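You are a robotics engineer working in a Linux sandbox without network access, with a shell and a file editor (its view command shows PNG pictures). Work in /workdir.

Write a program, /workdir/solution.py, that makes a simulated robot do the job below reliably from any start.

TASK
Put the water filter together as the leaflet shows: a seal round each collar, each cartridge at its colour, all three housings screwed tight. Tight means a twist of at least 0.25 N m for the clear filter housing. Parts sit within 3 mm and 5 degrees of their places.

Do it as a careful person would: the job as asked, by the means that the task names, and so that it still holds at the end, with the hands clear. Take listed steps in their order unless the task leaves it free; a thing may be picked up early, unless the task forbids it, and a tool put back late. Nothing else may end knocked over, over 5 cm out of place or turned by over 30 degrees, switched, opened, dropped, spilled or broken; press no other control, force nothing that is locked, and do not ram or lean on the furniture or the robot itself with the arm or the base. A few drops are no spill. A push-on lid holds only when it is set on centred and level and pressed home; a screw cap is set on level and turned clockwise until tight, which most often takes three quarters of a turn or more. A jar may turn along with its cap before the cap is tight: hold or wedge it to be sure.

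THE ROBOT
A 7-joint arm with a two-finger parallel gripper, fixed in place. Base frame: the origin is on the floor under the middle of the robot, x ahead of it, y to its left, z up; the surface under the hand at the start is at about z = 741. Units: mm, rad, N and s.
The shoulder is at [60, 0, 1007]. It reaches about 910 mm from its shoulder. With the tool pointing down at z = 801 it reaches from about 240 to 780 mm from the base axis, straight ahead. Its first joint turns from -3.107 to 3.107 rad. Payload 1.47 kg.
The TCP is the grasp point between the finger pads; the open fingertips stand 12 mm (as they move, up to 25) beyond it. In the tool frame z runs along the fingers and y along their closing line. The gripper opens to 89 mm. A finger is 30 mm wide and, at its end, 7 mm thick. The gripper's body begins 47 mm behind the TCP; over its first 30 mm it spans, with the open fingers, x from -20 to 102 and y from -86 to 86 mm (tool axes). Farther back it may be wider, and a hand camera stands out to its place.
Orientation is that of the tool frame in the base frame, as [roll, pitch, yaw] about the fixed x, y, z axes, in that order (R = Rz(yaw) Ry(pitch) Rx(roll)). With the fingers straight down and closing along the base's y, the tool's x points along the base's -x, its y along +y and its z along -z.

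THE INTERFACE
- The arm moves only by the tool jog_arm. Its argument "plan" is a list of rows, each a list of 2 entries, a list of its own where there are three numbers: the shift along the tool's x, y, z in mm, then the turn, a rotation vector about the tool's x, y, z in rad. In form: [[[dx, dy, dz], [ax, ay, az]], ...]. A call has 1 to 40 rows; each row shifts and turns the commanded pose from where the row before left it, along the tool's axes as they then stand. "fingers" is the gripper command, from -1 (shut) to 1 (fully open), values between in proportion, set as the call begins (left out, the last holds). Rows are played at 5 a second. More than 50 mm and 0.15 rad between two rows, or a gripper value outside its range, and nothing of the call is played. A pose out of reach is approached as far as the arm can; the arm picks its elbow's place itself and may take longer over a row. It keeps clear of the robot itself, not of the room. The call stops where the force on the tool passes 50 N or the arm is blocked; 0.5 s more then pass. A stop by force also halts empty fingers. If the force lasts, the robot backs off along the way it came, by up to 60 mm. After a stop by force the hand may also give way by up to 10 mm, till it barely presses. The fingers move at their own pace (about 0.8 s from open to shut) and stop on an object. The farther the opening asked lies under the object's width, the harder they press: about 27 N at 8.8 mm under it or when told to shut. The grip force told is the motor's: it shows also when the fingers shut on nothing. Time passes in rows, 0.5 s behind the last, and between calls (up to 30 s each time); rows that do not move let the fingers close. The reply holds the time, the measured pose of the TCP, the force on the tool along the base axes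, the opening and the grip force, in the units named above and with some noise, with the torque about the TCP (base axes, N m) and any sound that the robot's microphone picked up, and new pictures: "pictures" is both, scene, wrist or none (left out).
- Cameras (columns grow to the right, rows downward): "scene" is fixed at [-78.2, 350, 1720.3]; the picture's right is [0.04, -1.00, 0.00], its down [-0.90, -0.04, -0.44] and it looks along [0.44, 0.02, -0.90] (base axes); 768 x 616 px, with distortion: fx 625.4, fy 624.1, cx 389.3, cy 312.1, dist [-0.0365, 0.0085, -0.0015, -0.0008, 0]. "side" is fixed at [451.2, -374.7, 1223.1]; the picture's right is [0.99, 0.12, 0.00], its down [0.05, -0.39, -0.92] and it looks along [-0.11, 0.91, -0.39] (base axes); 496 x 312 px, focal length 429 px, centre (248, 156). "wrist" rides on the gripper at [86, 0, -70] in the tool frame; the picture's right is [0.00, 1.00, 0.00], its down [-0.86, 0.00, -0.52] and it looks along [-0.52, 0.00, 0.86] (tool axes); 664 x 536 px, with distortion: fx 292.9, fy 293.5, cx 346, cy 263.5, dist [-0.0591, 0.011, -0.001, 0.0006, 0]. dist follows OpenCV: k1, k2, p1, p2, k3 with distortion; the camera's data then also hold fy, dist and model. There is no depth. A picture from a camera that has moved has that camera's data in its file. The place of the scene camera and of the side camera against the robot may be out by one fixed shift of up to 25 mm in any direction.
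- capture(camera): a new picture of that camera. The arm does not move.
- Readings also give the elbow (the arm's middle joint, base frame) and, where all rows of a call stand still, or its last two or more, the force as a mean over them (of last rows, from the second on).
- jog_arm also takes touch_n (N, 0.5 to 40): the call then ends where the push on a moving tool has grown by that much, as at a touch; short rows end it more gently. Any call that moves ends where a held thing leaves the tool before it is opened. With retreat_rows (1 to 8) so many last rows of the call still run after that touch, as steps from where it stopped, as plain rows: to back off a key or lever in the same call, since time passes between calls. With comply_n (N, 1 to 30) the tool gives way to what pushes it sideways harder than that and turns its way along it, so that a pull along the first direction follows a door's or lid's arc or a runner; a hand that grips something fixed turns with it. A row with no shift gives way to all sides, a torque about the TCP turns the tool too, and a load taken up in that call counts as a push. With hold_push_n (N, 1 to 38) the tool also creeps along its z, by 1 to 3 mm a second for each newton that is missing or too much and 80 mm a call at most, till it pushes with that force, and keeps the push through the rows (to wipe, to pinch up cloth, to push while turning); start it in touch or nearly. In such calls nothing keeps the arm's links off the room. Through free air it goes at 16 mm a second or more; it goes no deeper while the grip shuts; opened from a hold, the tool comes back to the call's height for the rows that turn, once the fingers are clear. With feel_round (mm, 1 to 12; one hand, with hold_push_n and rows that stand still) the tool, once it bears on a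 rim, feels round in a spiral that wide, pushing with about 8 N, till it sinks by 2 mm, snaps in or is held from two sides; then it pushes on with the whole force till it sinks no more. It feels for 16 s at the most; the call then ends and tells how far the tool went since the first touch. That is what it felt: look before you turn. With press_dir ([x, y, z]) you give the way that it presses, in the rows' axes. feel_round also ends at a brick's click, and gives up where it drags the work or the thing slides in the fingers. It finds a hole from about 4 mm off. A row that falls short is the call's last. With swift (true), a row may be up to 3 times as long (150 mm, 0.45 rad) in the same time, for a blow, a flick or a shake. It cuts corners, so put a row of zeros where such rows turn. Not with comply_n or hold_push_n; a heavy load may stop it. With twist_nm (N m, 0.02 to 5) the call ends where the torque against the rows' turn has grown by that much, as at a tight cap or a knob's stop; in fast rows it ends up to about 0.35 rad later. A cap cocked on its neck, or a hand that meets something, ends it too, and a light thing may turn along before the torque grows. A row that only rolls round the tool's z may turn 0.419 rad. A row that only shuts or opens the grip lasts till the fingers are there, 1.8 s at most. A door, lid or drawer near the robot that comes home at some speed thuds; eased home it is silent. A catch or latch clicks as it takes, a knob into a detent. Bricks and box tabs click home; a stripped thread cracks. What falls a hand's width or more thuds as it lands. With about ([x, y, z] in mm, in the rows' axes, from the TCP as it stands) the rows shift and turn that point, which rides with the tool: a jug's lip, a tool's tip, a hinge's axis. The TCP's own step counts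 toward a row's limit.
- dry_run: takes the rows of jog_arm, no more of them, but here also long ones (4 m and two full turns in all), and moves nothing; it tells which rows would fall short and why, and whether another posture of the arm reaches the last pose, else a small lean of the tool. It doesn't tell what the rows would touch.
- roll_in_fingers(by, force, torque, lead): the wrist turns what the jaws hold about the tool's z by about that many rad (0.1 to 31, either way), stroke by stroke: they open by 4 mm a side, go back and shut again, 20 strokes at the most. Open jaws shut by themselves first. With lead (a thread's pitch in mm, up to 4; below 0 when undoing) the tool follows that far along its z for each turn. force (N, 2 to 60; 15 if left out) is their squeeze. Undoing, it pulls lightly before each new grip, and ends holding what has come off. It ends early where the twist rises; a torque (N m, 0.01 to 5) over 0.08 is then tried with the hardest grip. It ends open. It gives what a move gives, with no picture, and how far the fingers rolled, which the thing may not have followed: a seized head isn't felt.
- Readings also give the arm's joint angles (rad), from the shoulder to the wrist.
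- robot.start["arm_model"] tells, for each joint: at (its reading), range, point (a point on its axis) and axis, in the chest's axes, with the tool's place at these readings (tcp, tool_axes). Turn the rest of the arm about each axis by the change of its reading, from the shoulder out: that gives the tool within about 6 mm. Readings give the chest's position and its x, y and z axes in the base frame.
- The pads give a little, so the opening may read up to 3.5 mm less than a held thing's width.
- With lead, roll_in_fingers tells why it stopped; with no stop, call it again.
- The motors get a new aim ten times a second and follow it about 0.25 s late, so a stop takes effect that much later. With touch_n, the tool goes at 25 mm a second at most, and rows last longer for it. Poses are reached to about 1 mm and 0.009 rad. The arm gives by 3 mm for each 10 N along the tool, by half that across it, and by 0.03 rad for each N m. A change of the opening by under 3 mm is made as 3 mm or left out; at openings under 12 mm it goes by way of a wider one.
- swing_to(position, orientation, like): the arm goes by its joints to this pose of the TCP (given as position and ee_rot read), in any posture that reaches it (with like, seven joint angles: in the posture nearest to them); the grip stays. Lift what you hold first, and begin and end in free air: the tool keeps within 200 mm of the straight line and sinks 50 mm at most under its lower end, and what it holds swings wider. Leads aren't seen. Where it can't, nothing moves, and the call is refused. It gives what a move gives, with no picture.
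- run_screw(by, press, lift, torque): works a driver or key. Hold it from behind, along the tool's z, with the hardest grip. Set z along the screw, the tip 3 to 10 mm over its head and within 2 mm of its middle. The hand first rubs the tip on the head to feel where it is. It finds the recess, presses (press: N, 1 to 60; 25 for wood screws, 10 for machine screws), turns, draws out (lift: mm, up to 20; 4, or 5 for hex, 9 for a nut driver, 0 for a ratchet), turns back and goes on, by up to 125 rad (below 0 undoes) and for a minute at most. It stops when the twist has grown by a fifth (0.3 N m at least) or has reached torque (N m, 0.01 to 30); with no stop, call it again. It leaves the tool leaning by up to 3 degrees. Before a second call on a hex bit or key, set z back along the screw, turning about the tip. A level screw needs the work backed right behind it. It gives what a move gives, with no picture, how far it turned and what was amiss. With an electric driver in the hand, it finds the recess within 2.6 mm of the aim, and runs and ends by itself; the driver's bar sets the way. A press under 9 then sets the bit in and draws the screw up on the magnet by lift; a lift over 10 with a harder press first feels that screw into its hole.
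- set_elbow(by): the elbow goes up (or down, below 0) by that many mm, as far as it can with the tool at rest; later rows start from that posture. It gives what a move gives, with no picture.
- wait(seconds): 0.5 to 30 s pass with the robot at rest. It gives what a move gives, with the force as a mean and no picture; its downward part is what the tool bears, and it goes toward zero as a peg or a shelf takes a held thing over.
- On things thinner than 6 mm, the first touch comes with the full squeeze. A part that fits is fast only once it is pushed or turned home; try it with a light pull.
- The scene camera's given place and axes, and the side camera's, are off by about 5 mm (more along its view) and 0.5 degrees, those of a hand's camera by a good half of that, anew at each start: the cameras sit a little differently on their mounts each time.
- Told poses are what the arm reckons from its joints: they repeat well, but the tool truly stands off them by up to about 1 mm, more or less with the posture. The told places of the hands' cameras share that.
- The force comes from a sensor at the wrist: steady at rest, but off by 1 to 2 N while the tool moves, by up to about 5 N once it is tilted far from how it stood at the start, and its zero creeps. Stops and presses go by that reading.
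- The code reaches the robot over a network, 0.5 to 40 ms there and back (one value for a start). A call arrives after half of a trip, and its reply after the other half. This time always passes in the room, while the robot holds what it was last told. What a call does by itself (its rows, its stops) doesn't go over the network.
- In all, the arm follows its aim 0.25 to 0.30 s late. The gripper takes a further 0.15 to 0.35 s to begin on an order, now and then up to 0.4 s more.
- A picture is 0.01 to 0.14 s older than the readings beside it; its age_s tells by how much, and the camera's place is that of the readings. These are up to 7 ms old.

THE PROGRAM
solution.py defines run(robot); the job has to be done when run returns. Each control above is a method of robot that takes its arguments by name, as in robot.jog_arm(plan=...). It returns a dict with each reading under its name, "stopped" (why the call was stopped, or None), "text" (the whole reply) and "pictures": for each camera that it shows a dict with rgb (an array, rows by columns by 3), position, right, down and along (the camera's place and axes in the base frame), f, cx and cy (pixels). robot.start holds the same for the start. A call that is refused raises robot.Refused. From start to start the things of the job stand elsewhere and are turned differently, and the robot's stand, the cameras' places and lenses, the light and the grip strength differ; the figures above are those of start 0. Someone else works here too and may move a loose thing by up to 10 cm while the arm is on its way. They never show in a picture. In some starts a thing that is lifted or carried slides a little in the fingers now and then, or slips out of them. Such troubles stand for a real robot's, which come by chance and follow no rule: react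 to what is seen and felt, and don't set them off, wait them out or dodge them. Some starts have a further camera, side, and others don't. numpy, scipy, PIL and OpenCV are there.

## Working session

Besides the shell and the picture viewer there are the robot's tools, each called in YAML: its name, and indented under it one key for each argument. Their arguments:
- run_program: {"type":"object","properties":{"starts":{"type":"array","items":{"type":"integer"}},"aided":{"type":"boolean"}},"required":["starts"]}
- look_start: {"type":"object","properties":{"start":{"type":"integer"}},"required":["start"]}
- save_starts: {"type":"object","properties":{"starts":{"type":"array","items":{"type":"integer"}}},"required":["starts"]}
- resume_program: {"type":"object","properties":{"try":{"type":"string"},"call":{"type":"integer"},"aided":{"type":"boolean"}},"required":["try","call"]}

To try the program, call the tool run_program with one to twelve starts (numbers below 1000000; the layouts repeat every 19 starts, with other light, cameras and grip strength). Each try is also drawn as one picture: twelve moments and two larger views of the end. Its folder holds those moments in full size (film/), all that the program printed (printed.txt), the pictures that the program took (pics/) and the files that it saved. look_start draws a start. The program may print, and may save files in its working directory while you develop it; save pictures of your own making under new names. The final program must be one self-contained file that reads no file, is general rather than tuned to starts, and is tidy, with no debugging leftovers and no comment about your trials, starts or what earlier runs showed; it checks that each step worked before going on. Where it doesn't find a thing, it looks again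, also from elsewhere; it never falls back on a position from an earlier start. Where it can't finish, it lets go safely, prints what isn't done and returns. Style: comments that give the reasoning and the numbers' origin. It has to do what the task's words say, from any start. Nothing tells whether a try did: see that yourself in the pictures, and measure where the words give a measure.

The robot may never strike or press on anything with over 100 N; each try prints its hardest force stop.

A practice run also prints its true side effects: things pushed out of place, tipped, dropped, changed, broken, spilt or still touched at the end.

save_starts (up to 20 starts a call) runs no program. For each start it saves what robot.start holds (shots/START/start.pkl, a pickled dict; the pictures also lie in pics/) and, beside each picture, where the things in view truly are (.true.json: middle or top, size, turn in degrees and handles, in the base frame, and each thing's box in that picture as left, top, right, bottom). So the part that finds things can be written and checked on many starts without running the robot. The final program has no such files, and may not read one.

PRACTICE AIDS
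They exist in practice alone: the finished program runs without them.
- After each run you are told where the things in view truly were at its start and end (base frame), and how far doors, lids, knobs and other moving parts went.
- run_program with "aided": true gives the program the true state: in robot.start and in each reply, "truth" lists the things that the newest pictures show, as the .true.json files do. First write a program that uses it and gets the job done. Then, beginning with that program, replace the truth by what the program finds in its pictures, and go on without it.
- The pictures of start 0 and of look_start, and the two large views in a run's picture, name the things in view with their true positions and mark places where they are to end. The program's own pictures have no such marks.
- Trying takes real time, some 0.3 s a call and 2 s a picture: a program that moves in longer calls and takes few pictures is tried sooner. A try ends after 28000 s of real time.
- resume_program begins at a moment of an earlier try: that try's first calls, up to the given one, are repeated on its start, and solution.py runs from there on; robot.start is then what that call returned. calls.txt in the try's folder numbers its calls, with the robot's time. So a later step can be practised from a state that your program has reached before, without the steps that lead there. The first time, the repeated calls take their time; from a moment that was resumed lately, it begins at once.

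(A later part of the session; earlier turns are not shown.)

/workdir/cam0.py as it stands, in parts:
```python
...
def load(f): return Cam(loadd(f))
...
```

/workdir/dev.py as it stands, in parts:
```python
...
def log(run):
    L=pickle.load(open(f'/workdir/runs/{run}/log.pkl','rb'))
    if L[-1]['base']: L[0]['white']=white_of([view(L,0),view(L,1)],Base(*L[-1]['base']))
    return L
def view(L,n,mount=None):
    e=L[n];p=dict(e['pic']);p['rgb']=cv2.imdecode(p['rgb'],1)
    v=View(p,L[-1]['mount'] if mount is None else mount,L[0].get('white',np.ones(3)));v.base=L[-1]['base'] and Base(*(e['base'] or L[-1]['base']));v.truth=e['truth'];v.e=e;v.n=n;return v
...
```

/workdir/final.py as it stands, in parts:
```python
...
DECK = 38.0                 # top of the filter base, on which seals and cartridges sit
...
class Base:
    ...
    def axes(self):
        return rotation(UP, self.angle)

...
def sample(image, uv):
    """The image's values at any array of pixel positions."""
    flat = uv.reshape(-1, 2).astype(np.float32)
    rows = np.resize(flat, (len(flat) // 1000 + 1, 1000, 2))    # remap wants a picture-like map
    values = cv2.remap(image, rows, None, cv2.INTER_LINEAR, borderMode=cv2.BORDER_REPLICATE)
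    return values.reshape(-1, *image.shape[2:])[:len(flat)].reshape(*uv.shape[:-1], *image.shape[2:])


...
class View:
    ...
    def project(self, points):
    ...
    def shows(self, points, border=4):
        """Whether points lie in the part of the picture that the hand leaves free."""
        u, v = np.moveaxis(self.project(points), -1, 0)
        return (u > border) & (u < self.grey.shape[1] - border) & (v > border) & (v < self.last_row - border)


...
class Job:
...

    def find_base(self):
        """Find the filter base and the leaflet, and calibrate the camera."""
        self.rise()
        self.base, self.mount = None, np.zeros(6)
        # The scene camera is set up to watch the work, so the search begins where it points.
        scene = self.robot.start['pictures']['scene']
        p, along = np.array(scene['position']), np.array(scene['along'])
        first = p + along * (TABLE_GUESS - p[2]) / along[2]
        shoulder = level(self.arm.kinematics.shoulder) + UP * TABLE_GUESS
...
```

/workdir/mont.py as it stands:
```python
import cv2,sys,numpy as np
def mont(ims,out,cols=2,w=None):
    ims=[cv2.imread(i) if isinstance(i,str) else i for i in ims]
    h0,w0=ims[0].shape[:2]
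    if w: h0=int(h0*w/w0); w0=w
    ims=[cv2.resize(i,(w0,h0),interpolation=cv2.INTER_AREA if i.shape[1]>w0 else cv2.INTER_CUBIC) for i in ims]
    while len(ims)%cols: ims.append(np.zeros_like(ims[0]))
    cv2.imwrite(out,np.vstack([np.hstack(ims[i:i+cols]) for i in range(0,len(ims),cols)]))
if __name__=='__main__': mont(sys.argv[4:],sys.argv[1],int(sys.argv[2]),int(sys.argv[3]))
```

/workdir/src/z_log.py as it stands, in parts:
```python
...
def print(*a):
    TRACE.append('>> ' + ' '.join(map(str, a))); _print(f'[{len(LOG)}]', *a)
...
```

View /workdir/runs/043_start101/film.png

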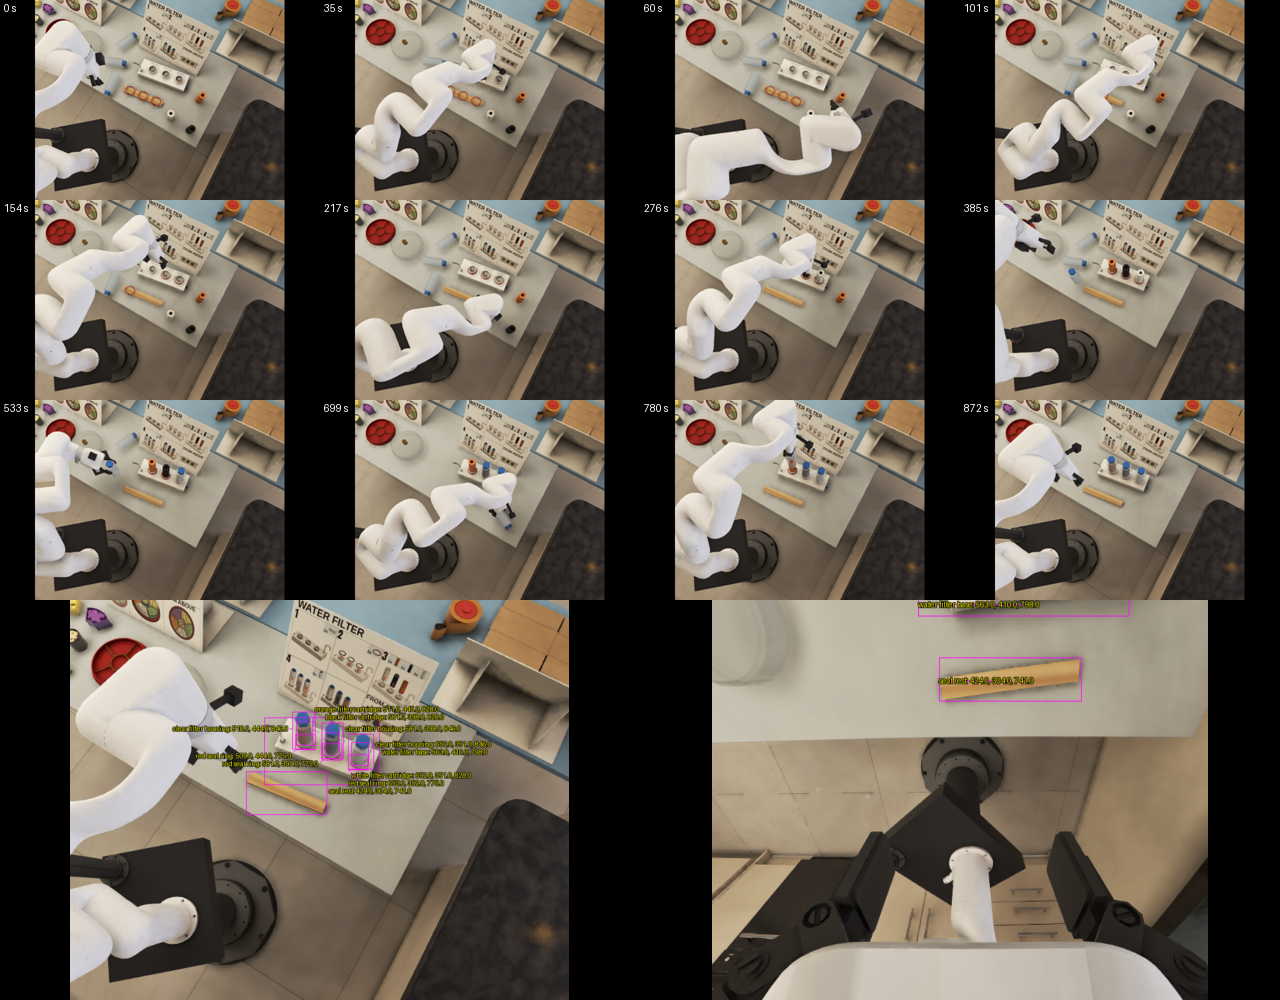

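```bash
cd /workdir && cat src/c_view.py
```

```text
# ---------------------------------------------------------------------------------------------
# Pictures
# ---------------------------------------------------------------------------------------------
def sample(image, uv):
    """The image's values at any array of pixel positions."""
    flat = uv.reshape(-1, 2).astype(np.float32)
    rows = np.resize(flat, (len(flat) // 1000 + 1, 1000, 2))    # remap wants a picture-like map
    values = cv2.remap(image, rows, None, cv2.INTER_LINEAR, borderMode=cv2.BORDER_REPLICATE)
    return values.reshape(-1, *image.shape[2:])[:len(flat)].reshape(*uv.shape[:-1], *image.shape[2:])


def plane_grid(centre, half, step):
    """A square of points on the level plane through a centre."""
    x, y = np.meshgrid(*[np.arange(-half, half + step / 2, step)] * 2)
    return centre + np.dstack([x, y, np.zeros_like(x)])


class View:
    """A picture of the hand camera with its geometry."""

    def __init__(self, picture, mount, white, base=None, holding=False):
        self.rgb = cv2.GaussianBlur((picture['rgb'] / white).astype(np.float32), (0, 0), 0.6)
        red, green, blue = np.moveaxis(self.rgb, 2, 0)
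        self.grey = self.rgb.mean(axis=2)
        self.bright = np.percentile(self.grey[:len(self.grey) // 2], 80)    # about that of the table
        # These three hardly change with the light. The added grey keeps the grain of dark places down.
        self.shade = np.log(self.grey + 10)
        self.blueness = (blue - red) / (self.grey + 30)
        self.redness = (red - 2 * green + blue) / (self.grey + 30)     # about nil for wood
        # The light and the dark side of each edge, faint ones counting as much as strong ones.
        self.relief = np.clip(self.shade - cv2.GaussianBlur(self.shade, (0, 0), 8), -0.06, 0.06)
        self.told_p = np.array(picture['position'], dtype=float)
        self.told_R = np.column_stack([picture['right'], picture['down'], picture['along']])
        self.focal = np.array([picture['f'], picture.get('fy', picture['f'])])
        self.middle = np.array([picture['cx'], picture['cy']])
        self.dist = np.array(picture.get('dist', np.zeros(5)), dtype=float)
        # The open fingers reach up to 0.16 focal lengths under the picture's centre, the gripper's
        # body to 0.66. A held part is seen between the fingers.
        self.last_row = self.middle[1] + (0.66 if holding else 0.16) * self.focal[1]
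        self.base = base
        self.set_mount(mount)

    def set_mount(self, mount):
        """Correct the told place by how the camera truly sits: shift and turn in its own axes."""
        self.p = self.told_p + self.told_R @ mount[:3]
        self.R = self.told_R @ rotation(mount[3:])

    def project(self, points):
        local = (points - self.p) @ self.R
        depth = np.maximum(local[..., 2], 1.0)
        x, y = local[..., 0] / depth, local[..., 1] / depth
        k1, k2, p1, p2, k3 = self.dist
        r2 = np.minimum(x * x + y * y, 4.0)
        radial = 1 + r2 * (k1 + r2 * (k2 + r2 * k3))
        return np.stack([x * radial + 2 * p1 * x * y + p2 * (r2 + 2 * x * x),
                         y * radial + 2 * p2 * x * y + p1 * (r2 + 2 * y * y)], axis=-1) * self.focal + self.middle

    def rays(self, uv):
        flat = cv2.undistortPoints(((uv - self.middle) / self.focal).reshape(-1, 1, 2), np.eye(3), self.dist)
        return unit(np.column_stack([flat[:, 0], np.ones(len(flat))]) @ self.R.T).reshape(*uv.shape[:-1], 3)

    def on_level(self, uv, z):
        """Where the pixels' rays meet the level plane at height z."""
        rays = self.rays(uv)
        return self.p + rays * (z - self.p[2]) / np.minimum(rays[..., 2:], -0.05)

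    def shows(self, points, border=4):
        """Whether points lie in the part of the picture that the hand leaves free."""
        u, v = np.moveaxis(self.project(points), -1, 0)
        return (u > border) & (u < self.grey.shape[1] - border) & (v > border) & (v < self.last_row - border)


# ---------------------------------------------------------------------------------------------
# Finding the filter base, and calibrating the camera on it
# ---------------------------------------------------------------------------------------------
def ring_kernel(step, *bands):
    """A filter made of rings (inner radius, outer radius, weight), each averaged over its area."""
    half = np.ceil(max(outer for _, outer, _ in bands) / step) * step
    radius = norm(plane_grid(np.zeros(3), half, step))
    masks = [((radius >= inner) & (radius < outer), weight) for inner, outer, weight in bands]
    return sum(mask * weight / mask.sum() for mask, weight in masks)


def peaks(response, least, count, apart):
    """The highest local maxima of a map that are over `least`, as index pairs."""
    tops = (response > least) & (response >= cv2.dilate(response, np.ones((2 * apart + 1,) * 2)))
    return sorted(map(tuple, np.argwhere(tops)), key=lambda peak: -response[peak])[:count]


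def filtered(views, channel, grid, kernel):
    """A filter's response on a level plane: the least of the views, so only what is at that height counts."""
    return np.min([cv2.filter2D(sample(getattr(view, channel), view.project(grid)), -1, kernel) * view.shows(grid)
                   for view in views], axis=0)


def seen_at(views, channel, points):
    """The median of a channel over some points."""
    return np.median(np.concatenate([sample(getattr(view, channel), view.project(points)) for view in views]), axis=0)


def spot_base(views, middle):
    """The filter base by its three collars: grey wells in a white deck, evenly spaced on a line."""
    grid = plane_grid(middle + UP * (DECK + COLLAR_TOP) / 2, 400, 2)
    response = filtered(views, 'shade', grid, ring_kernel(2, (9, 19, -1), (27, 36, 1)))
    wells = [(grid[peak], response[peak]) for peak in peaks(response, 0.12, 30, 8)]
    rows = [(min(a[1], b[1], c[1]), Base(level(b[0]) + UP * middle[2], bearing(c[0] - a[0])))
            for a, b, c in product(wells, repeat=3)
            if abs(norm(c[0] - a[0]) - 2 * COLLAR_PITCH) < 12 and norm(a[0] + c[0] - 2 * b[0]) < 10]

    def deck_shade(base, stretch):
        x, y = combinations(stretch, [-40, -25, -10, 42])
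        return seen_at(views, 'shade', base.centre + np.column_stack([x, y, np.full_like(x, DECK)]) @ base.axes.T)

    if not rows:
        raise Trouble('the filter base is not in view')
    # Each row is there both ways round. Only at the tap's end does the deck go on beyond 140 mm.
    return max(rows, key=lambda row: row[0] + 2 * deck_shade(row[1], [-120, -42, 42, 120])
               + deck_shade(row[1], [146, 151, 156]))[1]


def white_of(views, base):
    """The camera's colour cast, from the white deck."""
    x, y = combinations([-122, -42, 42, 125], [-15, 0, 15, 40])
    colour = seen_at(views, 'rgb', base.centre + np.column_stack([x, y, np.full_like(x, DECK)]) @ base.axes.T)
    return colour / colour.mean()


def spigot_pixel(view, guess, reach):
    """The middle of a spigot's dark bore (3.75 mm radius, in a bright rim to 5.5 mm), or None."""
    if not view.shows(guess, 8):
        return None
    grid = plane_grid(guess, reach + 6, 0.25)
    patch = sample(view.grey, view.project(grid))
    response = cv2.filter2D(patch, -1, ring_kernel(0.25, (0, 3.3, -1), (4.2, 5.5, 1)))
    response[norm(grid - guess) > reach] = 0
    peak = np.unravel_index(response.argmax(), response.shape)
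    # From over 260 mm, the bore is under 9 pixels wide, and a soft lens takes much of its contrast.
    if response[peak] < 0.25 * min(1, 260 / norm(guess - view.p)) ** 2 * np.percentile(patch, 95):
        return None
    weight = np.maximum(response - 0.8 * response[peak], 0) * (norm(grid - grid[peak]) < 3)
    return view.project(np.tensordot(weight, grid, 2) / weight.sum())


def calibrate(views, base, mount, reach, table_z=None):
    """Fit the camera's mount and the base's pose to the spigots in views from all round.

    Each spigot is looked for within `reach` of where it should be.
    """
    seen = [(view, index, spigot_pixel(view, base.collar(index, SPIGOT_TOP), reach))
            for view in views for index in range(3)]
    seen = [sighting for sighting in seen if sighting[2] is not None]
    if len(seen) < 5:
        raise Trouble('the spigots of the filter base are not to be seen')

    def misfit(x):
        for view in views:
            view.set_mount(x[4:])
        errors = [view.project(Base(x[:3], x[3]).collar(index, SPIGOT_TOP)) - uv for view, index, uv in seen]
        # A bore is found to half a pixel; the mount is told to about 3 mm and 0.3 degrees.
        height = 0 if table_z is None else (x[2] - table_z) / 0.2
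        return np.r_[np.ravel(errors) / 0.5, height, x[4:7] / 3, x[7:] / np.radians(0.3)]

    x = least_squares(misfit, np.r_[base.centre, base.angle, mount], loss='soft_l1', x_scale='jac').x
    if np.median(abs(misfit(x)[:-7])) > 2:
        raise Trouble('the spigots do not fit the filter base')
    return Base(x[:3], x[3]), x[4:]


def spot_leaflet(views, table_z):
    """The leaflet, as the leaning plane in which the print seen in several views lies; or None."""
    sift, points = cv2.SIFT_create(), [np.zeros((0, 3))]
    features = [(view, *sift.detectAndCompute(np.clip(view.grey, 0, 255).astype(np.uint8), None)) for view in views]
    for index, (view_a, keys_a, codes_a) in enumerate(features):
        for view_b, keys_b, codes_b in features[:index]:
            matches = cv2.BFMatcher(crossCheck=True).match(codes_a, codes_b)
            a = view_a.rays(np.array([keys_a[match.queryIdx].pt for match in matches]))
            b = view_b.rays(np.array([keys_b[match.trainIdx].pt for match in matches]))
            normal, between = np.cross(a, b), view_b.p - view_a.p
            depth = dot(np.cross(between, b), normal) / np.maximum(dot(normal, normal), 1e-9)
            good = (abs(unit(normal) @ between) < 3) & (norm(normal) > 0.15) & (depth > 100) & (depth < 800)
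            points.append((view_a.p + a * depth[:, None])[good])
    points = np.vstack(points) - UP * table_z
    points = points[(points[:, 2] > 20) & (points[:, 2] < LEAFLET_TOP)]
    if len(points) < 15:
        return None
    # Slid down the slope to the table, the leaflet's points all come to lie on its front edge.
    angles = turns(180)
    fronts = heading(angles) @ points.T - points[:, 2] * np.tan(LEAFLET_LEAN)
    votes = np.array([(abs(front[:, None] - front) < 6).sum(axis=1) for front in fronts])
    best, seed = np.unravel_index(votes.argmax(), votes.shape)
    on_sheet = points[abs(fronts[best] - fronts[best, seed]) < 6]
    if len(on_sheet) < 15 or np.ptp(on_sheet[:, 2]) < 80:
        return None
    sideways = heading(angles[best] + np.pi / 2)
    foot = fronts[best][abs(fronts[best] - fronts[best, seed]) < 6].mean() * heading(angles[best]) + UP * table_z
    # Its middle is where there is a long edge half its width to either side.
    middles = np.mean(np.percentile(on_sheet @ sideways, [2, 98])) + np.arange(-65, 66)
    slope = np.arange(20, 180, 4)[:, None] * (UP + np.tan(LEAFLET_LEAN) * heading(angles[best]))
    merit = np.zeros(len(middles))
    for view, side in product(views, [-0.5, 0.5]):
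        edges = foot + (middles + side * LEAFLET_WIDTH)[:, None, None] * sideways + slope
        step = sample(view.rgb, view.project(edges + 2 * sideways)) - sample(view.rgb, view.project(edges - 2 * sideways))
        merit += np.sum(np.sqrt(norm(step)) * view.shows(edges), axis=1)
    return Leaflet(foot + middles[merit.argmax()] * sideways, angles[best])
```

```bash
cd /workdir && cat src/d_parts.py
```

```text
# ---------------------------------------------------------------------------------------------
# Finding the parts: colour filters propose a pose, and the part's outline is fitted to the edges
# ---------------------------------------------------------------------------------------------
def prism_edges(part, eye, radius, low, high, sides=24, with_face=False):
    """Points and directions along the outline of a prism round the part's axis, seen from `eye`.

    With `with_face`, all the rim of an end that is turned to the eye counts as well.
    """
    a, b = across_axis(part.axis)
    angle = (turns(sides) + part.corner)[:, None]
    corners = radius * (np.cos(angle) * a + np.sin(angle) * b)
    edges = np.roll(corners, -1, axis=0) - corners
    eye = eye - part.centre
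    facing = dot(eye - corners, corners + edges / 2) > 0
    points, directions = [], []
    for height, end_facing in [(low, eye @ part.axis < low), (high, eye @ part.axis > high)]:
        rim = (facing != end_facing) | (end_facing and with_face)
        for share in ([0.2, 0.4, 0.6, 0.8] if sides == 6 else [0.5]):
            points += list(corners[rim] + share * edges[rim] + height * part.axis)
            directions += list(unit(edges[rim]))
    for corner, height in product(corners[facing != np.roll(facing, 1)], np.arange(low + 4, high - 2, 6)):
        points.append(corner + height * part.axis)
        directions.append(part.axis)
    return part.centre + np.reshape(points, (-1, 3)), np.reshape(directions, (-1, 3))


def circle(centre, axis, radius, count):
    a, b = across_axis(axis)
    angle = turns(count)[:, None]
    return centre + radius * (np.cos(angle) * a + np.sin(angle) * b), np.cos(angle) * b - np.sin(angle) * a


def behind_disc(points, eye, centre, axis, radius):
    """Whether a disc hides points from the eye."""
    share = ((centre - points) @ axis) / ((eye - points) @ axis + 1e-9)
    return (share > 0) & (share < 1) & (norm(points + share[:, None] * (eye - points) - centre) < radius)


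def outline(view, part):
    """Points and directions along those lines of a part that the view should show."""
    half, eye = part.length / 2, view.p
    if part.kind == 'seal':
        points, directions = circle(part.centre, part.axis, SEAL_RADIUS, 48)
        hidden = np.any([behind_disc(points, eye, view.base.collar(index, COLLAR_TOP), UP, COLLAR_RADIUS + 1.5)
                         for index in range(3)], axis=0)
    elif part.kind == 'deck':
        sides = [(x, y, 0, 1, 0, 0) for x in np.linspace(*DECK_ENDS, 20)[1:-1] for y in (-DECK_HALF_WIDTH, DECK_HALF_WIDTH)]
        ends = [(x, y, 0, 0, 1, 0) for x in DECK_ENDS for y in np.linspace(-45, 45, 14)]
        points, directions = np.reshape(sides + ends, (-1, 2, 3)).transpose(1, 0, 2) @ rotation(UP, part.corner).T
        points, hidden = points + part.centre, np.False_
    elif part.kind == 'housing':
        shoulder = half - CAP_HEIGHT    # it is rounded off over 4 mm
        points, directions = map(np.vstack, zip(prism_edges(part, eye, part.radius, -half, shoulder - 4),
                                                prism_edges(part, eye, CAP_RADIUS, shoulder, half, sides=6)))
        hidden = behind_disc(points, eye, part.centre + (shoulder - 1) * part.axis, part.axis, part.radius - 2)
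    else:
        pieces = [prism_edges(part, eye, part.radius, -half, half, with_face=True)]
        pieces += [circle(end, part.axis, BORE_RADIUS, 14) for end in (part.top, part.foot)
                   if unit(eye - end) @ unit(end - part.centre) > 0.3]
        points, directions = map(np.vstack, zip(*pieces))
        hidden = np.False_
    visible = view.shows(points) & ~hidden
    return points[visible], directions[visible]


def edge_strength(step, grey):
    """A step in colour, as a multiple of what grain gives at this brightness.

    A change of hue counts threefold, as that is most of what there is to see of a clear housing.
    """
    lighter = step.mean(axis=-1)
    return np.hypot(lighter, 3 * norm(step - lighter[..., None])) / (4 + 0.03 * grey)


def nearest_edges(view, part, window):
    """For points on the outline: their normals in the picture, how far along these an edge lies,
    and how clear that edge is.

    For a seal it is the crest of its red line, not an edge. The window is in pixels.
    """
    points, directions = outline(view, part)
    uv = view.project(points)
    along = unit(view.project(points + directions) - uv)
    normals = along[:, ::-1] * [1, -1]
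    offsets = np.arange(-window - 0.5, window + 0.6, 0.25)

    def profile(image, shift):
        at = uv[:, None] + (offsets + shift)[..., None] * normals[:, None]
        return sum(sample(image, at + side * along[:, None]) for side in (-2, -1, 0, 1, 2)) / 5

    if part.kind == 'seal':
        cord = SEAL_CORD * view.focal[0] / norm(points - view.p)[:, None]
        middle = np.mean([profile(view.redness, share * cord) for share in (-0.4, -0.2, 0, 0.2, 0.4)], axis=0)
        flanks = (profile(view.redness, 1.5 + 0.6 * cord) + profile(view.redness, -1.5 - 0.6 * cord)) / 2
        strength = (middle - flanks) / 0.12
    else:
        strength = edge_strength(profile(view.rgb, 1) - profile(view.rgb, -1), profile(view.grey, 0))
    crest = np.zeros_like(strength, dtype=bool)
    crest[:, 1:-1] = (strength[:, 1:-1] >= np.maximum(strength[:, 2:], strength[:, :-2])) & (strength[:, 1:-1] > 1)
    merit = crest * np.sqrt(abs(strength)) * np.exp(-(offsets / window) ** 2)
    best = merit.max(axis=1)
    return points, normals, np.where(best > 0, offsets[merit.argmax(axis=1)], np.inf), np.minimum(best, 3) ** 2 / 4


def fit(views, part, shifts, twists, pivot=None, windows=(6, 4, 3, 2)):
    """Move a part so that its outline lies on the edges in the views, and score the result.

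    `shifts` and `twists` are the ways in which it may move, each as long as is likely.
    """
    shifts, twists = np.reshape(shifts, (-1, 3)), np.reshape(twists, (-1, 3))
    pivot = part.centre if pivot is None else pivot
    total = np.zeros(len(shifts) + len(twists))
    for window in windows:
        rows, misses, trust = [], [], []
        for view in views:
            points, normals, miss, clearness = nearest_edges(view, part, window)
            found = np.isfinite(miss)
            points, normals = points[found], normals[found]
            motions = [*shifts, *(np.cross(twist, points - pivot) for twist in twists)]
            rows.append(np.column_stack([dot(view.project(points + motion / 100) - view.project(points), normals) * 100
                                         for motion in motions]))
            misses.append(miss[found])
            trust.append(clearness[found])
        rows, misses, trust = map(np.concatenate, (rows, misses, trust))
        change = np.zeros_like(total)
        for _ in range(5):
            weight = trust / (1 + ((misses - rows @ change) / (0.3 * window)) ** 2)
            change = np.linalg.solve(rows.T * weight @ rows + np.eye(len(total)), rows.T * weight @ misses - total)
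        total += change
        R = rotation(change[len(shifts):] @ twists)
        part = part.moved(pivot - R @ pivot + change[:len(shifts)] @ shifts, R)
    return replace(part, score=support(views, part))


def support(views, part):
    """The share of the outline that has an edge on it, in the view that bears it out least."""
    shares = []
    for view in views:
        near = max(1.0, view.focal[0] / norm(part.centre - view.p))   # a pixel, or a millimetre
        misses = nearest_edges(view, part, 2 * near)[2]
        shares.append(np.sum(abs(misses) <= near) / max(len(misses), 16))
    return min(shares)


def cap_support(views, part):
    """The share of the outline of a housing's cap that has blue inside it and none outside."""
    middle, shares = part.top - part.axis * CAP_HEIGHT / 2, []
    for view in views:
        rim = prism_edges(part, view.p, CAP_RADIUS, part.length / 2 - CAP_HEIGHT, part.length / 2, sides=6)[0]
        inner, outer = (sample(view.blueness, view.project(middle + scale * (rim - middle))) for scale in (0.7, 1.3))
        shares.append(np.mean(inner - outer > 0.2))
    return min(shares)


def fit_ring(views, seal, windows=(6, 4, 3, 2)):
    """Fit a seal to several views. If that leaves much of its line unexplained, it may lean any way."""
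    def free_fit(guess):
        return fit(views, guess, np.diag([15, 15, 5]), 0.15 * np.array(across_axis(guess.axis)), windows=windows)

    seal = free_fit(seal)
    if not 0.3 < seal.score < 0.9:
        return seal
    leaning = max((free_fit(Part('seal', seal.centre + 6 * UP, rotation(heading(angle), lean) @ UP))
                   for angle, lean in product(turns(6), [0.35, 0.7])), key=lambda fitted: fitted.score)
    return leaning if leaning.score > seal.score + 0.08 else seal


def fit_resting(views, part, windows=(6, 4, 3, 2)):
    """Fit a part that rests on something. Its height and tilt are only told by two views."""
    if len(views) > 1 and part.kind == 'seal':
        return fit_ring(views, part, windows)
    shifts, twists = [[15, 0, 0], [0, 15, 0]], [0.3 * UP]
    part = fit(views, part, shifts, twists, windows=windows)
    if part.kind == 'housing':
        twists.append(0.3 * part.axis)
        part = max((fit(views, replace(part, corner=part.corner + turn), shifts, twists, windows=windows[-3:])
                    for turn in np.radians([0, 20, 40])), key=lambda fitted: fitted.score)
    if len(views) > 1 and part.lying:
        # Most often it lies flat, so the pictures have to speak clearly for anything else.
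        propped = fit(views, part, [*shifts, 5 * UP], [*twists, 0.1 * across_axis(part.axis)[0]], windows=windows)
        part = propped if propped.score > part.score + 0.15 else part
        flat = views[0].base.centre[2] + part.radius
        if max(part.top[2], part.foot[2]) < flat + REST_TOP - 3:    # there is nothing so low to prop it
            part = replace(part, centre=level(part.centre) + flat * UP, axis=unit(level(part.axis)))
    if part.kind == 'housing':      # in some light, half the outline of its clear body does not show
        part.score = 0.75 * part.score + 0.25 * cap_support(views, part)
    return part


def cartridge_colour(views, part):
    """Which cartridge this is, by the colour of its upper face; None if it is none of them."""
    if part.lying:
        face = part.centre + np.linspace(-45, 45, 12)[:, None] * part.axis + 10 * UP
    else:
        face = circle(part.top, part.axis, 14, 12)[0]
    red, green, blue = seen_at(views, 'rgb', face) / np.mean([view.bright for view in views])
    if blue < 0.42 * red and blue < 0.7 * green:    # the wooden rest has half as much blue as red
        return 'orange'
    if max(red, green, blue) < 0.42:
        return 'black'
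    if min(red, green, blue) > 0.8 and abs(red - blue) < 0.15:
        return 'white'
    return None


def bore_contrast(views, part):
    """How much darker a standing cartridge's bore is than its face; a bare collar's well is not."""
    return min(seen_at([view], 'shade', circle(part.top, UP, 14, 12)[0])
               - seen_at([view], 'shade', circle(part.top, UP, 5, 12)[0]) for view in views)


def bar_kernel(step, angle, length, width):
    """A filter for a bar that is turned by an angle, against the band round it."""
    x, y, _ = np.moveaxis(plane_grid(np.zeros(3), np.ceil(0.7 * length / step) * step, step) @ rotation(UP, angle), 2, 0)
    distance = outside_by(abs(x) - length / 2, abs(y) - width / 2)
    inside, around = distance < -3, (distance > 3) & (distance < 12)
    return inside / inside.sum() - around / around.sum()


def propose_seals(views, grid, step):
    kernel = ring_kernel(step, (17, 22, -0.5), (24.5, 29.5, 1), (32, 37, -0.5))
    for height in (0, REST_TOP, 25, DECK, COLLAR_TOP):
        plane = grid + UP * (height + SEAL_CORD / 2)
        for peak in peaks(filtered(views, 'redness', plane, kernel), 0.1, 5, 6):
            yield Part('seal', plane[peak], UP)


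def propose_leaning_seals(views, grid, step):
    """A red patch, and the lean at which a ring there is reddest. A fallen seal may stand against something."""
    kernel = ring_kernel(step, (0, 30, 1), (33, 42, -1))
    angle, lean, x, y = combinations(turns(24), np.radians([35, 47, 60, 75]), *[range(-9, 10, 3)] * 2)
    axes = rotation(heading(angle), lean) @ UP
    a, b = across_axis(axes)
    rings = SEAL_RADIUS * (np.cos(turns(24))[:, None, None] * a + np.sin(turns(24))[:, None, None] * b)
    for floor in (grid, grid + DECK * UP):
        for peak in peaks(filtered(views, 'redness', floor + 23 * UP, kernel), 0.03, 6, 8):
            centres = floor[peak] + np.column_stack([x, y, SEAL_RADIUS * np.sin(lean) + SEAL_CORD / 2])
            redness = np.min([np.minimum(sample(view.redness, view.project(centres + rings)), 0.3).mean(axis=0)
                              for view in views], axis=0)
            yield Part('seal', centres[redness.argmax()], axes[redness.argmax()])


def propose_standing_cartridges(views, grid, step):
    """The dark bore in the top face."""
    kernel = ring_kernel(step, (0, 7, -1), (11, 17.5, 1))
    for height in STANDING_HEIGHTS:
        plane = grid + UP * (height + CARTRIDGE_LENGTH)
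        for peak in peaks(filtered(views, 'shade', plane, kernel), 0.3, 14, 5):
            part = Part('white', plane[peak] - UP * CARTRIDGE_LENGTH / 2, UP)
            if cartridge_colour(views, part) and bore_contrast(views, part) > 0.55:
                yield part


def propose_lying_cartridges(views, grid, step, colour):
    channel, sign = {'white': ('shade', 1), 'black': ('shade', -1), 'orange': ('blueness', -1)}[colour]
    angles = turns(36)[:18]
    for height in (0, DECK + 10):
        plane = grid + UP * (height + CARTRIDGE_RADIUS)
        responses = np.array([filtered(views, channel, plane,
                                       sign * bar_kernel(step, angle, CARTRIDGE_LENGTH, 2 * CARTRIDGE_RADIUS))
                              for angle in angles])
        for peak in peaks(responses.max(axis=0), 0.06, 8, 8):
            part = Part(colour, plane[peak], heading(angles[responses[:, peak[0], peak[1]].argmax()]))
            if cartridge_colour(views, part) == colour:
                yield part


def housing_tint(views, part):
    """How much bluer a lying housing's body is than the table beside it.

    The median along its length is not swayed by the cap of another housing close by.
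    """
    along = np.linspace(-60, 35, 10)[:, None, None] * part.axis
    points = part.centre + along + np.array([-17, 0, 17, -40, 40])[:, None] * across_axis(part.axis)[0]
    tint = np.mean([np.clip(sample(view.blueness, view.project(points)), -0.05, 0.25) for view in views], axis=0)
    return np.median(tint[:, :3].mean(axis=1)) - np.median(tint[:, 3:])


def propose_housings(views, grid, step):
    """The blue cap, and for a lying housing the direction in which its bluish body goes."""
    to_cap = (HOUSING_LENGTH - CAP_HEIGHT) / 2
    plane = grid + UP * (HOUSING_LENGTH - CAP_HEIGHT / 2)
    for peak in peaks(filtered(views, 'blueness', plane, ring_kernel(step, (0, 19, 1), (24, 34, -1))), 0.25, 4, 8):
        yield Part('housing', plane[peak] - UP * to_cap, UP)
    plane, axes = grid + UP * HOUSING_RADIUS, heading(turns(60))
    for peak in peaks(filtered(views, 'blueness', plane, ring_kernel(step, (0, 10, 1), (26, 36, -1))), 0.18, 6, 7):
        tint = np.array([housing_tint(views, Part('housing', plane[peak] - axis * to_cap, axis)) for axis in axes])
        tint = (np.roll(tint, 1) + tint + np.roll(tint, -1)) / 3
        likely = tint >= np.max([np.roll(tint, shift) for shift in range(-6, 7)], axis=0)
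        # The side of the cap that is turned to the camera draws the peak along the axis.
        parts = [fit_resting(views, Part('housing', plane[peak] - axis * (to_cap + shift), axis))
                 for axis, shift in product(axes[likely & (tint > max(0.02, tint.max() / 2))], [0, -9, 9])]
        if parts:
            yield max(parts, key=lambda part: part.score)


def spot_parts(views, middle, wanted):
    """The parts on the table round a point of it. One of the wanted kind may also have fallen."""
    step = 2.5
    grid = plane_grid(middle, 400, step)
    found = []

    def consider(proposals, least=0.45):
        for part in sorted((fit_resting(views, part) for part in proposals), key=lambda part: -part.score):
            if part.score < least or views[0].base.distance(part.surface()).min() < -6:
                continue
            if part.kind in COLOURS:
                part.kind = cartridge_colour(views, part)
            taken = any(other.kind == part.kind and (part.kind in COLOURS or norm(other.centre - part.centre) < 25
                                                     or part.kind == 'housing' and other.distance(part.centre) < 20)
                        for other in found)
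            if part.kind and not taken:
                found.append(part)

    consider(propose_seals(views, grid, step), least=0.55)
    consider(propose_standing_cartridges(views, grid, step))
    consider(propose_housings(views, grid, step))
    if wanted == 'seal':
        consider(propose_leaning_seals(views, grid, step), least=0.75)
    if wanted in COLOURS and not any(part.kind == wanted for part in found):
        consider(propose_lying_cartridges(views, grid[::2, ::2], 2 * step, wanted), least=0.66)
    return found


def spot_on_collar(views, seated):
    """A part that is at or somewhat above its seat, as it is seen; None if it is not there."""
    guesses = [replace(seated, centre=seated.centre + rise * UP) for rise in (0, 8, 20)]
    if seated.kind == 'seal':
        parts = [fit_ring(views, guess) for guess in guesses]
    elif seated.kind == 'housing':
        parts = [fit(views, replace(guess, corner=corner), 5 * np.eye(3), 0.3 * UP)
                 for guess, corner in product(guesses, np.radians([0, 20, 40]))]
    else:
        parts = [fit(views, guess, 5 * np.eye(3), 0.03 * np.eye(3)[:2]) for guess in guesses]
    part = max(parts, key=lambda fitted: fitted.score)
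    if part.kind == 'housing' and seen_at(views, 'blueness', circle(part.top, UP, 10, 8)[0]) < 0.3:
        return None
    if part.kind in COLOURS and (bore_contrast(views, part) < 0.55 or cartridge_colour(views, part) != part.kind):
        return None
    return part if part.score > 0.35 else None


def base_in_place(view, base, fitted):
    """Whether a view shows a bare spigot, or a part on a collar, where it should be."""
    if any(spigot_pixel(view, base.collar(index, SPIGOT_TOP), 2.5) is not None
           for index, colour in enumerate(COLOURS) if (index, colour) not in fitted):
        return True
    for part in fitted.values():
        seen = fit([view], part, np.eye(3), [], windows=(4, 3))
        if seen.score > 0.45 and norm(seen.centre - part.centre) < 4:
            return True
    return False


def spot_moved_base(views, base, fitted):
    """Where the filter base stands if its deck is no longer where it was; None if it still is."""
    def fit_deck(centre, angle):
        return fit(views, Part('deck', centre, UP, angle), 15 * np.eye(3)[:2], [0.1 * UP], windows=(10, 6, 4, 3, 2))

    deck = fit_deck(base.collar(1, DECK), base.angle)
    if deck.score < 0.45 or not all(base_in_place(view, base, fitted) for view in views):
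        grid = plane_grid(base.collar(1, DECK), 330, 5)
        for angle in base.angle + np.radians(np.arange(-88, 89, 8)):
            response = filtered(views, 'relief', grid, bar_kernel(5, angle, np.ptp(DECK_ENDS), 2 * DECK_HALF_WIDTH))
            others = [fit_deck(grid[peak] - heading(angle) * np.mean(DECK_ENDS), angle) for peak in peaks(response, 0, 2, 4)]
            deck = max([deck, *others], key=lambda other: other.score)
    moved = Base(deck.centre - UP * DECK, deck.corner)
    shift = max(norm(moved.collar(index) - base.collar(index)) for index in range(3))
    stayed = support(views, Part('deck', base.collar(1, DECK), UP, base.angle))
    return moved if shift > 3 and deck.score > max(0.45, stayed + 0.15) else None


def spot_in_hand(view, part, p, R):
    """The held part as it is seen, given where the grasp put it and the tool's pose.

    Its weight may have slid it straight down. Between flat fingers it can also shift and swing in
    their plane, but one picture tells that less well, so it has to be clearly the better fit.
    """
    def best_fit(asides, swings, shifts, twists):
        guesses = [part.moved(-p, np.eye(3)).moved(p - slide * UP + aside * R[:, 0], rotation(R[:, 1], swing))
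                   for slide, aside, swing in product(range(0, 16 if part.kind not in COLOURS else 36, 5), asides, swings)]
        return max((fit([view], guess, shifts, twists, pivot=p, windows=(10, 6, 4, 3)) for guess in guesses),
                   key=lambda fitted: fitted.score - norm((fitted.foot - part.foot) * [0.01, 0.01, 0.002]))

    slid = best_fit([0], [0], np.diag([0.2, 0.2, 4]), [])
    shifts = [3 * R[:, 0], R[:, 1], 4 * R[:, 2]]
    if part.kind == 'seal':     # it is pinched in one place only, and can go much farther
        swung = best_fit([0, -6, 6, -12, 12], [0, -0.25, 0.25], shifts, 0.2 * R.T[:2])
    else:
        swung = best_fit([0], [0, -0.08, 0.08], shifts, 0.06 * R[:, 1])
    if swung.score > max(0.6, slid.score + 0.15):
        return swung
    return replace(part, centre=level(part.centre) + UP * slid.centre[2]) if slid.score > 0.5 else part


class Clutter:
    """A map of where the table is bare. What is neither bare nor a known part may be anything."""

    STEP, HALF = 3.0, 750.0
    HEIGHT = 85.0           # taken for all such things: that of a dish with a lid

    def __init__(self, centre):
        self.grid = plane_grid(centre, self.HALF, self.STEP)
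        self.busy = np.ones(self.grid.shape[:2], dtype=bool)
        self.room = np.zeros(self.busy.shape, dtype=np.float32)

    def update(self, views, parts):
        """Bare table shows no edges. What a part hides stays on the map as it was."""
        seen, edges = np.zeros((2, *self.busy.shape), dtype=bool)
        for view in views:
            hidden = np.zeros_like(view.grey)
            for part in parts:
                if view.shows(part.surface(), -30).any():
                    cv2.fillConvexPoly(hidden, cv2.convexHull(view.project(part.surface()).astype(np.int32)), 1)
            uv = view.project(self.grid)
            shown = view.shows(self.grid) & (sample(cv2.dilate(hidden, np.ones((11, 11))), uv) == 0)
            colour = cv2.GaussianBlur(sample(view.rgb, uv), (0, 0), 0.8)
            strength = np.hypot(*[edge_strength(2 * step, colour.mean(axis=2)) for step in np.gradient(colour, axis=(0, 1))])
            seen |= shown
            edges |= shown & (strength > 1.1)
        self.busy[seen] = edges[seen]
        self.clear(*parts)

    def clear(self, *parts):
        """Where a cartridge or housing rests, nothing else can be."""
        for part in parts:
            if part.kind != 'seal' and part.foot[2] < self.grid[0, 0, 2] + part.radius + 5:
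                self.busy[part.distance(self.grid + UP * part.radius) < 22] = False
        self.room = cv2.distanceTransform((~self.busy).astype(np.uint8), cv2.DIST_L2, 3) * self.STEP

    def room_at(self, points):
        return sample(self.room, (points[..., :2] - self.grid[0, 0, :2]) / self.STEP)

    def distance(self, points):
        """Never under 2 mm: the planner shuns such places, but goes there if it has to."""
        return np.maximum(2, outside_by(self.room_at(points), points[..., 2] - self.grid[0, 0, 2] - self.HEIGHT))
```

```bash
cd /workdir && cat dev.py | head -60; cat chk.py; ls runs | awk -F_ '{print $1}' | uniq -c | tail -15
```

```text
import pickle,glob,cv2,numpy as np,os,sys,time
np.set_printoptions(precision=2,suppress=True,linewidth=200)
for f in sorted(glob.glob('/workdir/src/[a-e]_*.py')): exec(compile(open(f).read(),f,'exec'))
from mont import mont
def log(run):
    L=pickle.load(open(f'/workdir/runs/{run}/log.pkl','rb'))
    if L[-1]['base']: L[0]['white']=white_of([view(L,0),view(L,1)],Base(*L[-1]['base']))
    return L
def view(L,n,mount=None):
    e=L[n];p=dict(e['pic']);p['rgb']=cv2.imdecode(p['rgb'],1)
    v=View(p,L[-1]['mount'] if mount is None else mount,L[0].get('white',np.ones(3)));v.base=L[-1]['base'] and Base(*(e['base'] or L[-1]['base']));v.truth=e['truth'];v.e=e;v.n=n;return v
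def bgr(v):
    im=np.ascontiguousarray(cv2.imdecode(v.e['pic']['rgb'],1)[...,::-1]);cv2.putText(im,str(v.n),(5,22),0,.8,(0,255,255),2);return im
if __name__=='__main__':
    ims=[]
    for a in sys.argv[3:]:
        if 'start' in a: L=log(a)
        else: ims.append(bgr(view(L,int(a))))
    mont(ims,'v/a.png',int(sys.argv[1]),int(sys.argv[2]))
import zlib
_s=open('/workdir/src/z_log.py').read();exec(_s[_s.index('def thaw'):_s.index('STATES = []')])
class Moved(Exception): pass
class Fake:
    class Refused(Exception): pass
    def __init__(s,arm): s.arm=arm;s.t=0;s.cmd=arm.aim;s.width=None
    def jog_arm(s,plan,fingers=None,**o):
        a=s.arm;p,R=s.cmd;poses=[]
        for d,r in plan: p=p+R@d;R=R@rotation(np.array(r,float));poses.append((p,R))
        q=a.kinematics.follow(a.q,poses)
        if q is None: raise Trouble('FAKE: cannot follow')
        s.cmd=(p,R);s.t+=len(plan)*.2+.5
        w=a.opening if fingers is None else (fingers+1)*44.5 if fingers>-1 else s.width
        return {'position':p,'ee_rot':Rotation.from_matrix(R).as_euler('xyz'),'joint angles':q[-1],'grip_width':w,'stopped':None,'time':s.t}
def states(run): return pickle.load(open(f'/workdir/runs/{run}/states.pkl','rb'))
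def job(run,n):
    j=thaw(pickle.loads(zlib.decompress(states(run)[n][2])));j.robot=j.arm.robot=Fake(j.arm);return j
def draw_map(j,extra=()):
    c=j.clutter;im=np.where(c.busy[...,None],np.uint8([60,60,60]),np.uint8([220,220,220]))
    for t in j.things(j.table,j.clutter): im[t.distance(c.grid+25*UP)<0]=(200,100,0)
    im=cv2.resize(im,None,fx=2,fy=2,interpolation=0);px=lambda p:tuple(np.int32((p[:2]-c.grid[0,0,:2])/1.5))
    cv2.polylines(im,[cv2.convexHull(np.array([px(p) for p in j.on_table]))],True,(0,160,0))
    for r in (330,660): cv2.circle(im,px(j.arm.kinematics.shoulder),int(r/1.5),(0,0,255))
    for p in extra: cv2.circle(im,px(p),3,(255,0,255),-1)
    cv2.circle(im,px(j.arm.p),6,(0,200,255),2)
    return np.ascontiguousarray(im[150:850,150:850][::-1])
import sys,re,glob,pickle,numpy as np
for d in sorted(glob.glob(f'runs/{sys.argv[1]}_*')):
    t=open(d+'/trace.txt').read().split('\n')
    F=[(np.linalg.norm(eval(m.group(1))),l[:60]) for l in t if (m:=re.search(r' F(\[.*?\])',l))]
    tr=[l[:70] for l in t if l.startswith('!!')]
    print(d,'maxF %.0f %s'%max(F),len(tr),sorted(set(tr)))
      1 029
      1 030
      1 031
      5 032
      6 033
      6 034
      6 035
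      1 036
      1 037
      8 038
      1 039
      1 040
      8 041
      1 042
      6 043
```

```bash
cd /workdir && python3 - <<'E'
import pickle, numpy as np
np.set_printoptions(precision=0, suppress=True)
for r,n in (('043_start103',54),('043_start104',56)):
    L=pickle.load(open(f'runs/{r}/log.pkl','rb'))
    for i in range(n-3,n+6):
        e=L[i]
        print(r,i,e['t'],e['by'][:4],[(p['centre'],round(p['score'],2)) for p in e['loose'] if p['kind']=='housing'])
E
```

```text
043_start103 51 325.0 ['view_of', 'stereo', 'look_at', 'find'] [(array([266., 398., 776.]), np.float64(0.67)), (array([320., 569., 776.]), np.float64(0.66)), (array([525., 708., 776.]), np.float64(0.53))]
043_start103 52 326.7 ['view_of', 'stereo', 'look_at', 'find'] [(array([266., 398., 776.]), np.float64(0.67)), (array([320., 569., 776.]), np.float64(0.66)), (array([525., 708., 776.]), np.float64(0.53))]
043_start103 53 333.3 ['approach', 'grasp', 'pick_lying', 'fetch'] [(array([265., 398., 776.]), np.float64(0.74)), (array([321., 570., 776.]), np.float64(0.7)), (array([525., 708., 776.]), np.float64(0.53))]
043_start103 54 342.1 ['view_of', 'stereo', 'inspect', '_inspect'] [(array([265., 398., 776.]), np.float64(0.74)), (array([321., 570., 776.]), np.float64(0.7)), (array([525., 708., 776.]), np.float64(0.53))]
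043_start103 55 343.8 ['view_of', 'stereo', 'inspect', '_inspect'] [(array([265., 398., 776.]), np.float64(0.74)), (array([321., 570., 776.]), np.float64(0.7)), (array([525., 708., 776.]), np.float64(0.53))]
043_start103 56 345.6 ['view_of', 'stereo', 'look_at', 'find'] [(array([265., 398., 776.]), np.float64(0.74)), (array([321., 570., 776.]), np.float64(0.7)), (array([525., 708., 776.]), np.float64(0.53))]
043_start103 57 347.2 ['view_of', 'stereo', 'look_at', 'find'] [(array([265., 398., 776.]), np.float64(0.74)), (array([321., 570., 776.]), np.float64(0.7)), (array([525., 708., 776.]), np.float64(0.53))]
043_start103 58 351.8 ['approach', 'grasp', 'pick_lying', 'fetch'] [(array([329., 419., 776.]), np.float64(0.64)), (array([321., 570., 776.]), np.float64(0.7)), (array([525., 708., 776.]), np.float64(0.53))]
043_start103 59 381.8 ['view_of', 'stereo', 'look_at', 'find'] [(array([321., 570., 776.]), np.float64(0.7)), (array([525., 708., 776.]), np.float64(0.53)), (array([326., 456., 817.]), np.float64(0.62))]
043_start104 53 350.4 ['view_of', 'stereo', 'look_at', 'find'] [(array([188., 306., 771.]), np.float64(0.69)), (array([299., 450., 771.]), np.float64(0.65)), (array([404., 572., 771.]), np.float64(0.67))]
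043_start104 54 351.9 ['view_of', 'stereo', 'look_at', 'find'] [(array([188., 306., 771.]), np.float64(0.69)), (array([299., 450., 771.]), np.float64(0.65)), (array([404., 572., 771.]), np.float64(0.67))]
043_start104 55 358.0 ['approach', 'grasp', 'pick_lying', 'fetch'] [(array([186., 306., 771.]), np.float64(0.73)), (array([299., 450., 771.]), np.float64(0.65)), (array([404., 572., 771.]), np.float64(0.67))]
043_start104 56 370.1 ['view_of', 'stereo', 'inspect', '_inspect'] [(array([186., 306., 771.]), np.float64(0.73)), (array([299., 450., 771.]), np.float64(0.65)), (array([404., 572., 771.]), np.float64(0.67))]
043_start104 57 371.5 ['view_of', 'stereo', 'inspect', '_inspect'] [(array([186., 306., 771.]), np.float64(0.73)), (array([299., 450., 771.]), np.float64(0.65)), (array([404., 572., 771.]), np.float64(0.67))]
043_start104 58 373.6 ['view_of', 'stereo', 'look_at', 'find'] [(array([186., 306., 771.]), np.float64(0.73)), (array([299., 450., 771.]), np.float64(0.65)), (array([404., 572., 771.]), np.float64(0.67))]
043_start104 59 375.3 ['view_of', 'stereo', 'look_at', 'find'] [(array([186., 306., 771.]), np.float64(0.73)), (array([299., 450., 771.]), np.float64(0.65)), (array([404., 572., 771.]), np.float64(0.67))]
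043_start104 60 380.5 ['approach', 'grasp', 'pick_lying', 'fetch'] [(array([224., 301., 771.]), np.float64(0.65)), (array([299., 450., 771.]), np.float64(0.65)), (array([404., 572., 771.]), np.float64(0.67))]
043_start104 61 415.2 ['view_of', 'stereo', 'look_at', 'find'] [(array([299., 450., 771.]), np.float64(0.65)), (array([404., 572., 771.]), np.float64(0.67)), (array([535.,  13., 812.]), np.float64(0.61))]
```

```bash
cd /workdir && cat > t30.py <<'E'
from dev import *
import re
by={}
for d in sorted(glob.glob('runs/0[2-4]*_start*')):
    if os.path.exists(d+'/log.pkl') and os.path.getsize(d+'/log.pkl')>1.5e7:
        by[int(re.search(r'start(\d+)',d).group(1))%19]=d[5:]
print(sorted(by))
ims=[]
for k in sorted(by):
    try:
        L=log(by[k])
        idx=[i for i,e in enumerate(L) if 'find_base' in e['by'] and 'stereo' not in e['by']]
        b=Base(*L[idx[-1]+1]['base'])
        x,y=np.meshgrid(np.arange(-150,210,0.6),np.arange(75,-75,-0.6))
        g=b.centre+np.dstack([x,y,0*x+DECK])@b.axes.T
        best=max(idx,key=lambda i:view(L,i).shows(g).mean())
        v=view(L,best)
        im=sample(cv2.imdecode(v.e['pic']['rgb'],1),v.project(g))[...,::-1].copy()
        cv2.putText(im,f'{k}',(5,22),0,.8,(0,255,255),2);ims.append(im)
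    except Exception as ex: print(k,by[k],repr(ex))
mont(ims,'v/a.png',3,500)
E
python3 t30.py
```

```text
[0, 1, 2, 3, 4, 5, 6, 7, 8, 9, 10, 11, 12, 13, 14, 15, 16, 17, 18]
```

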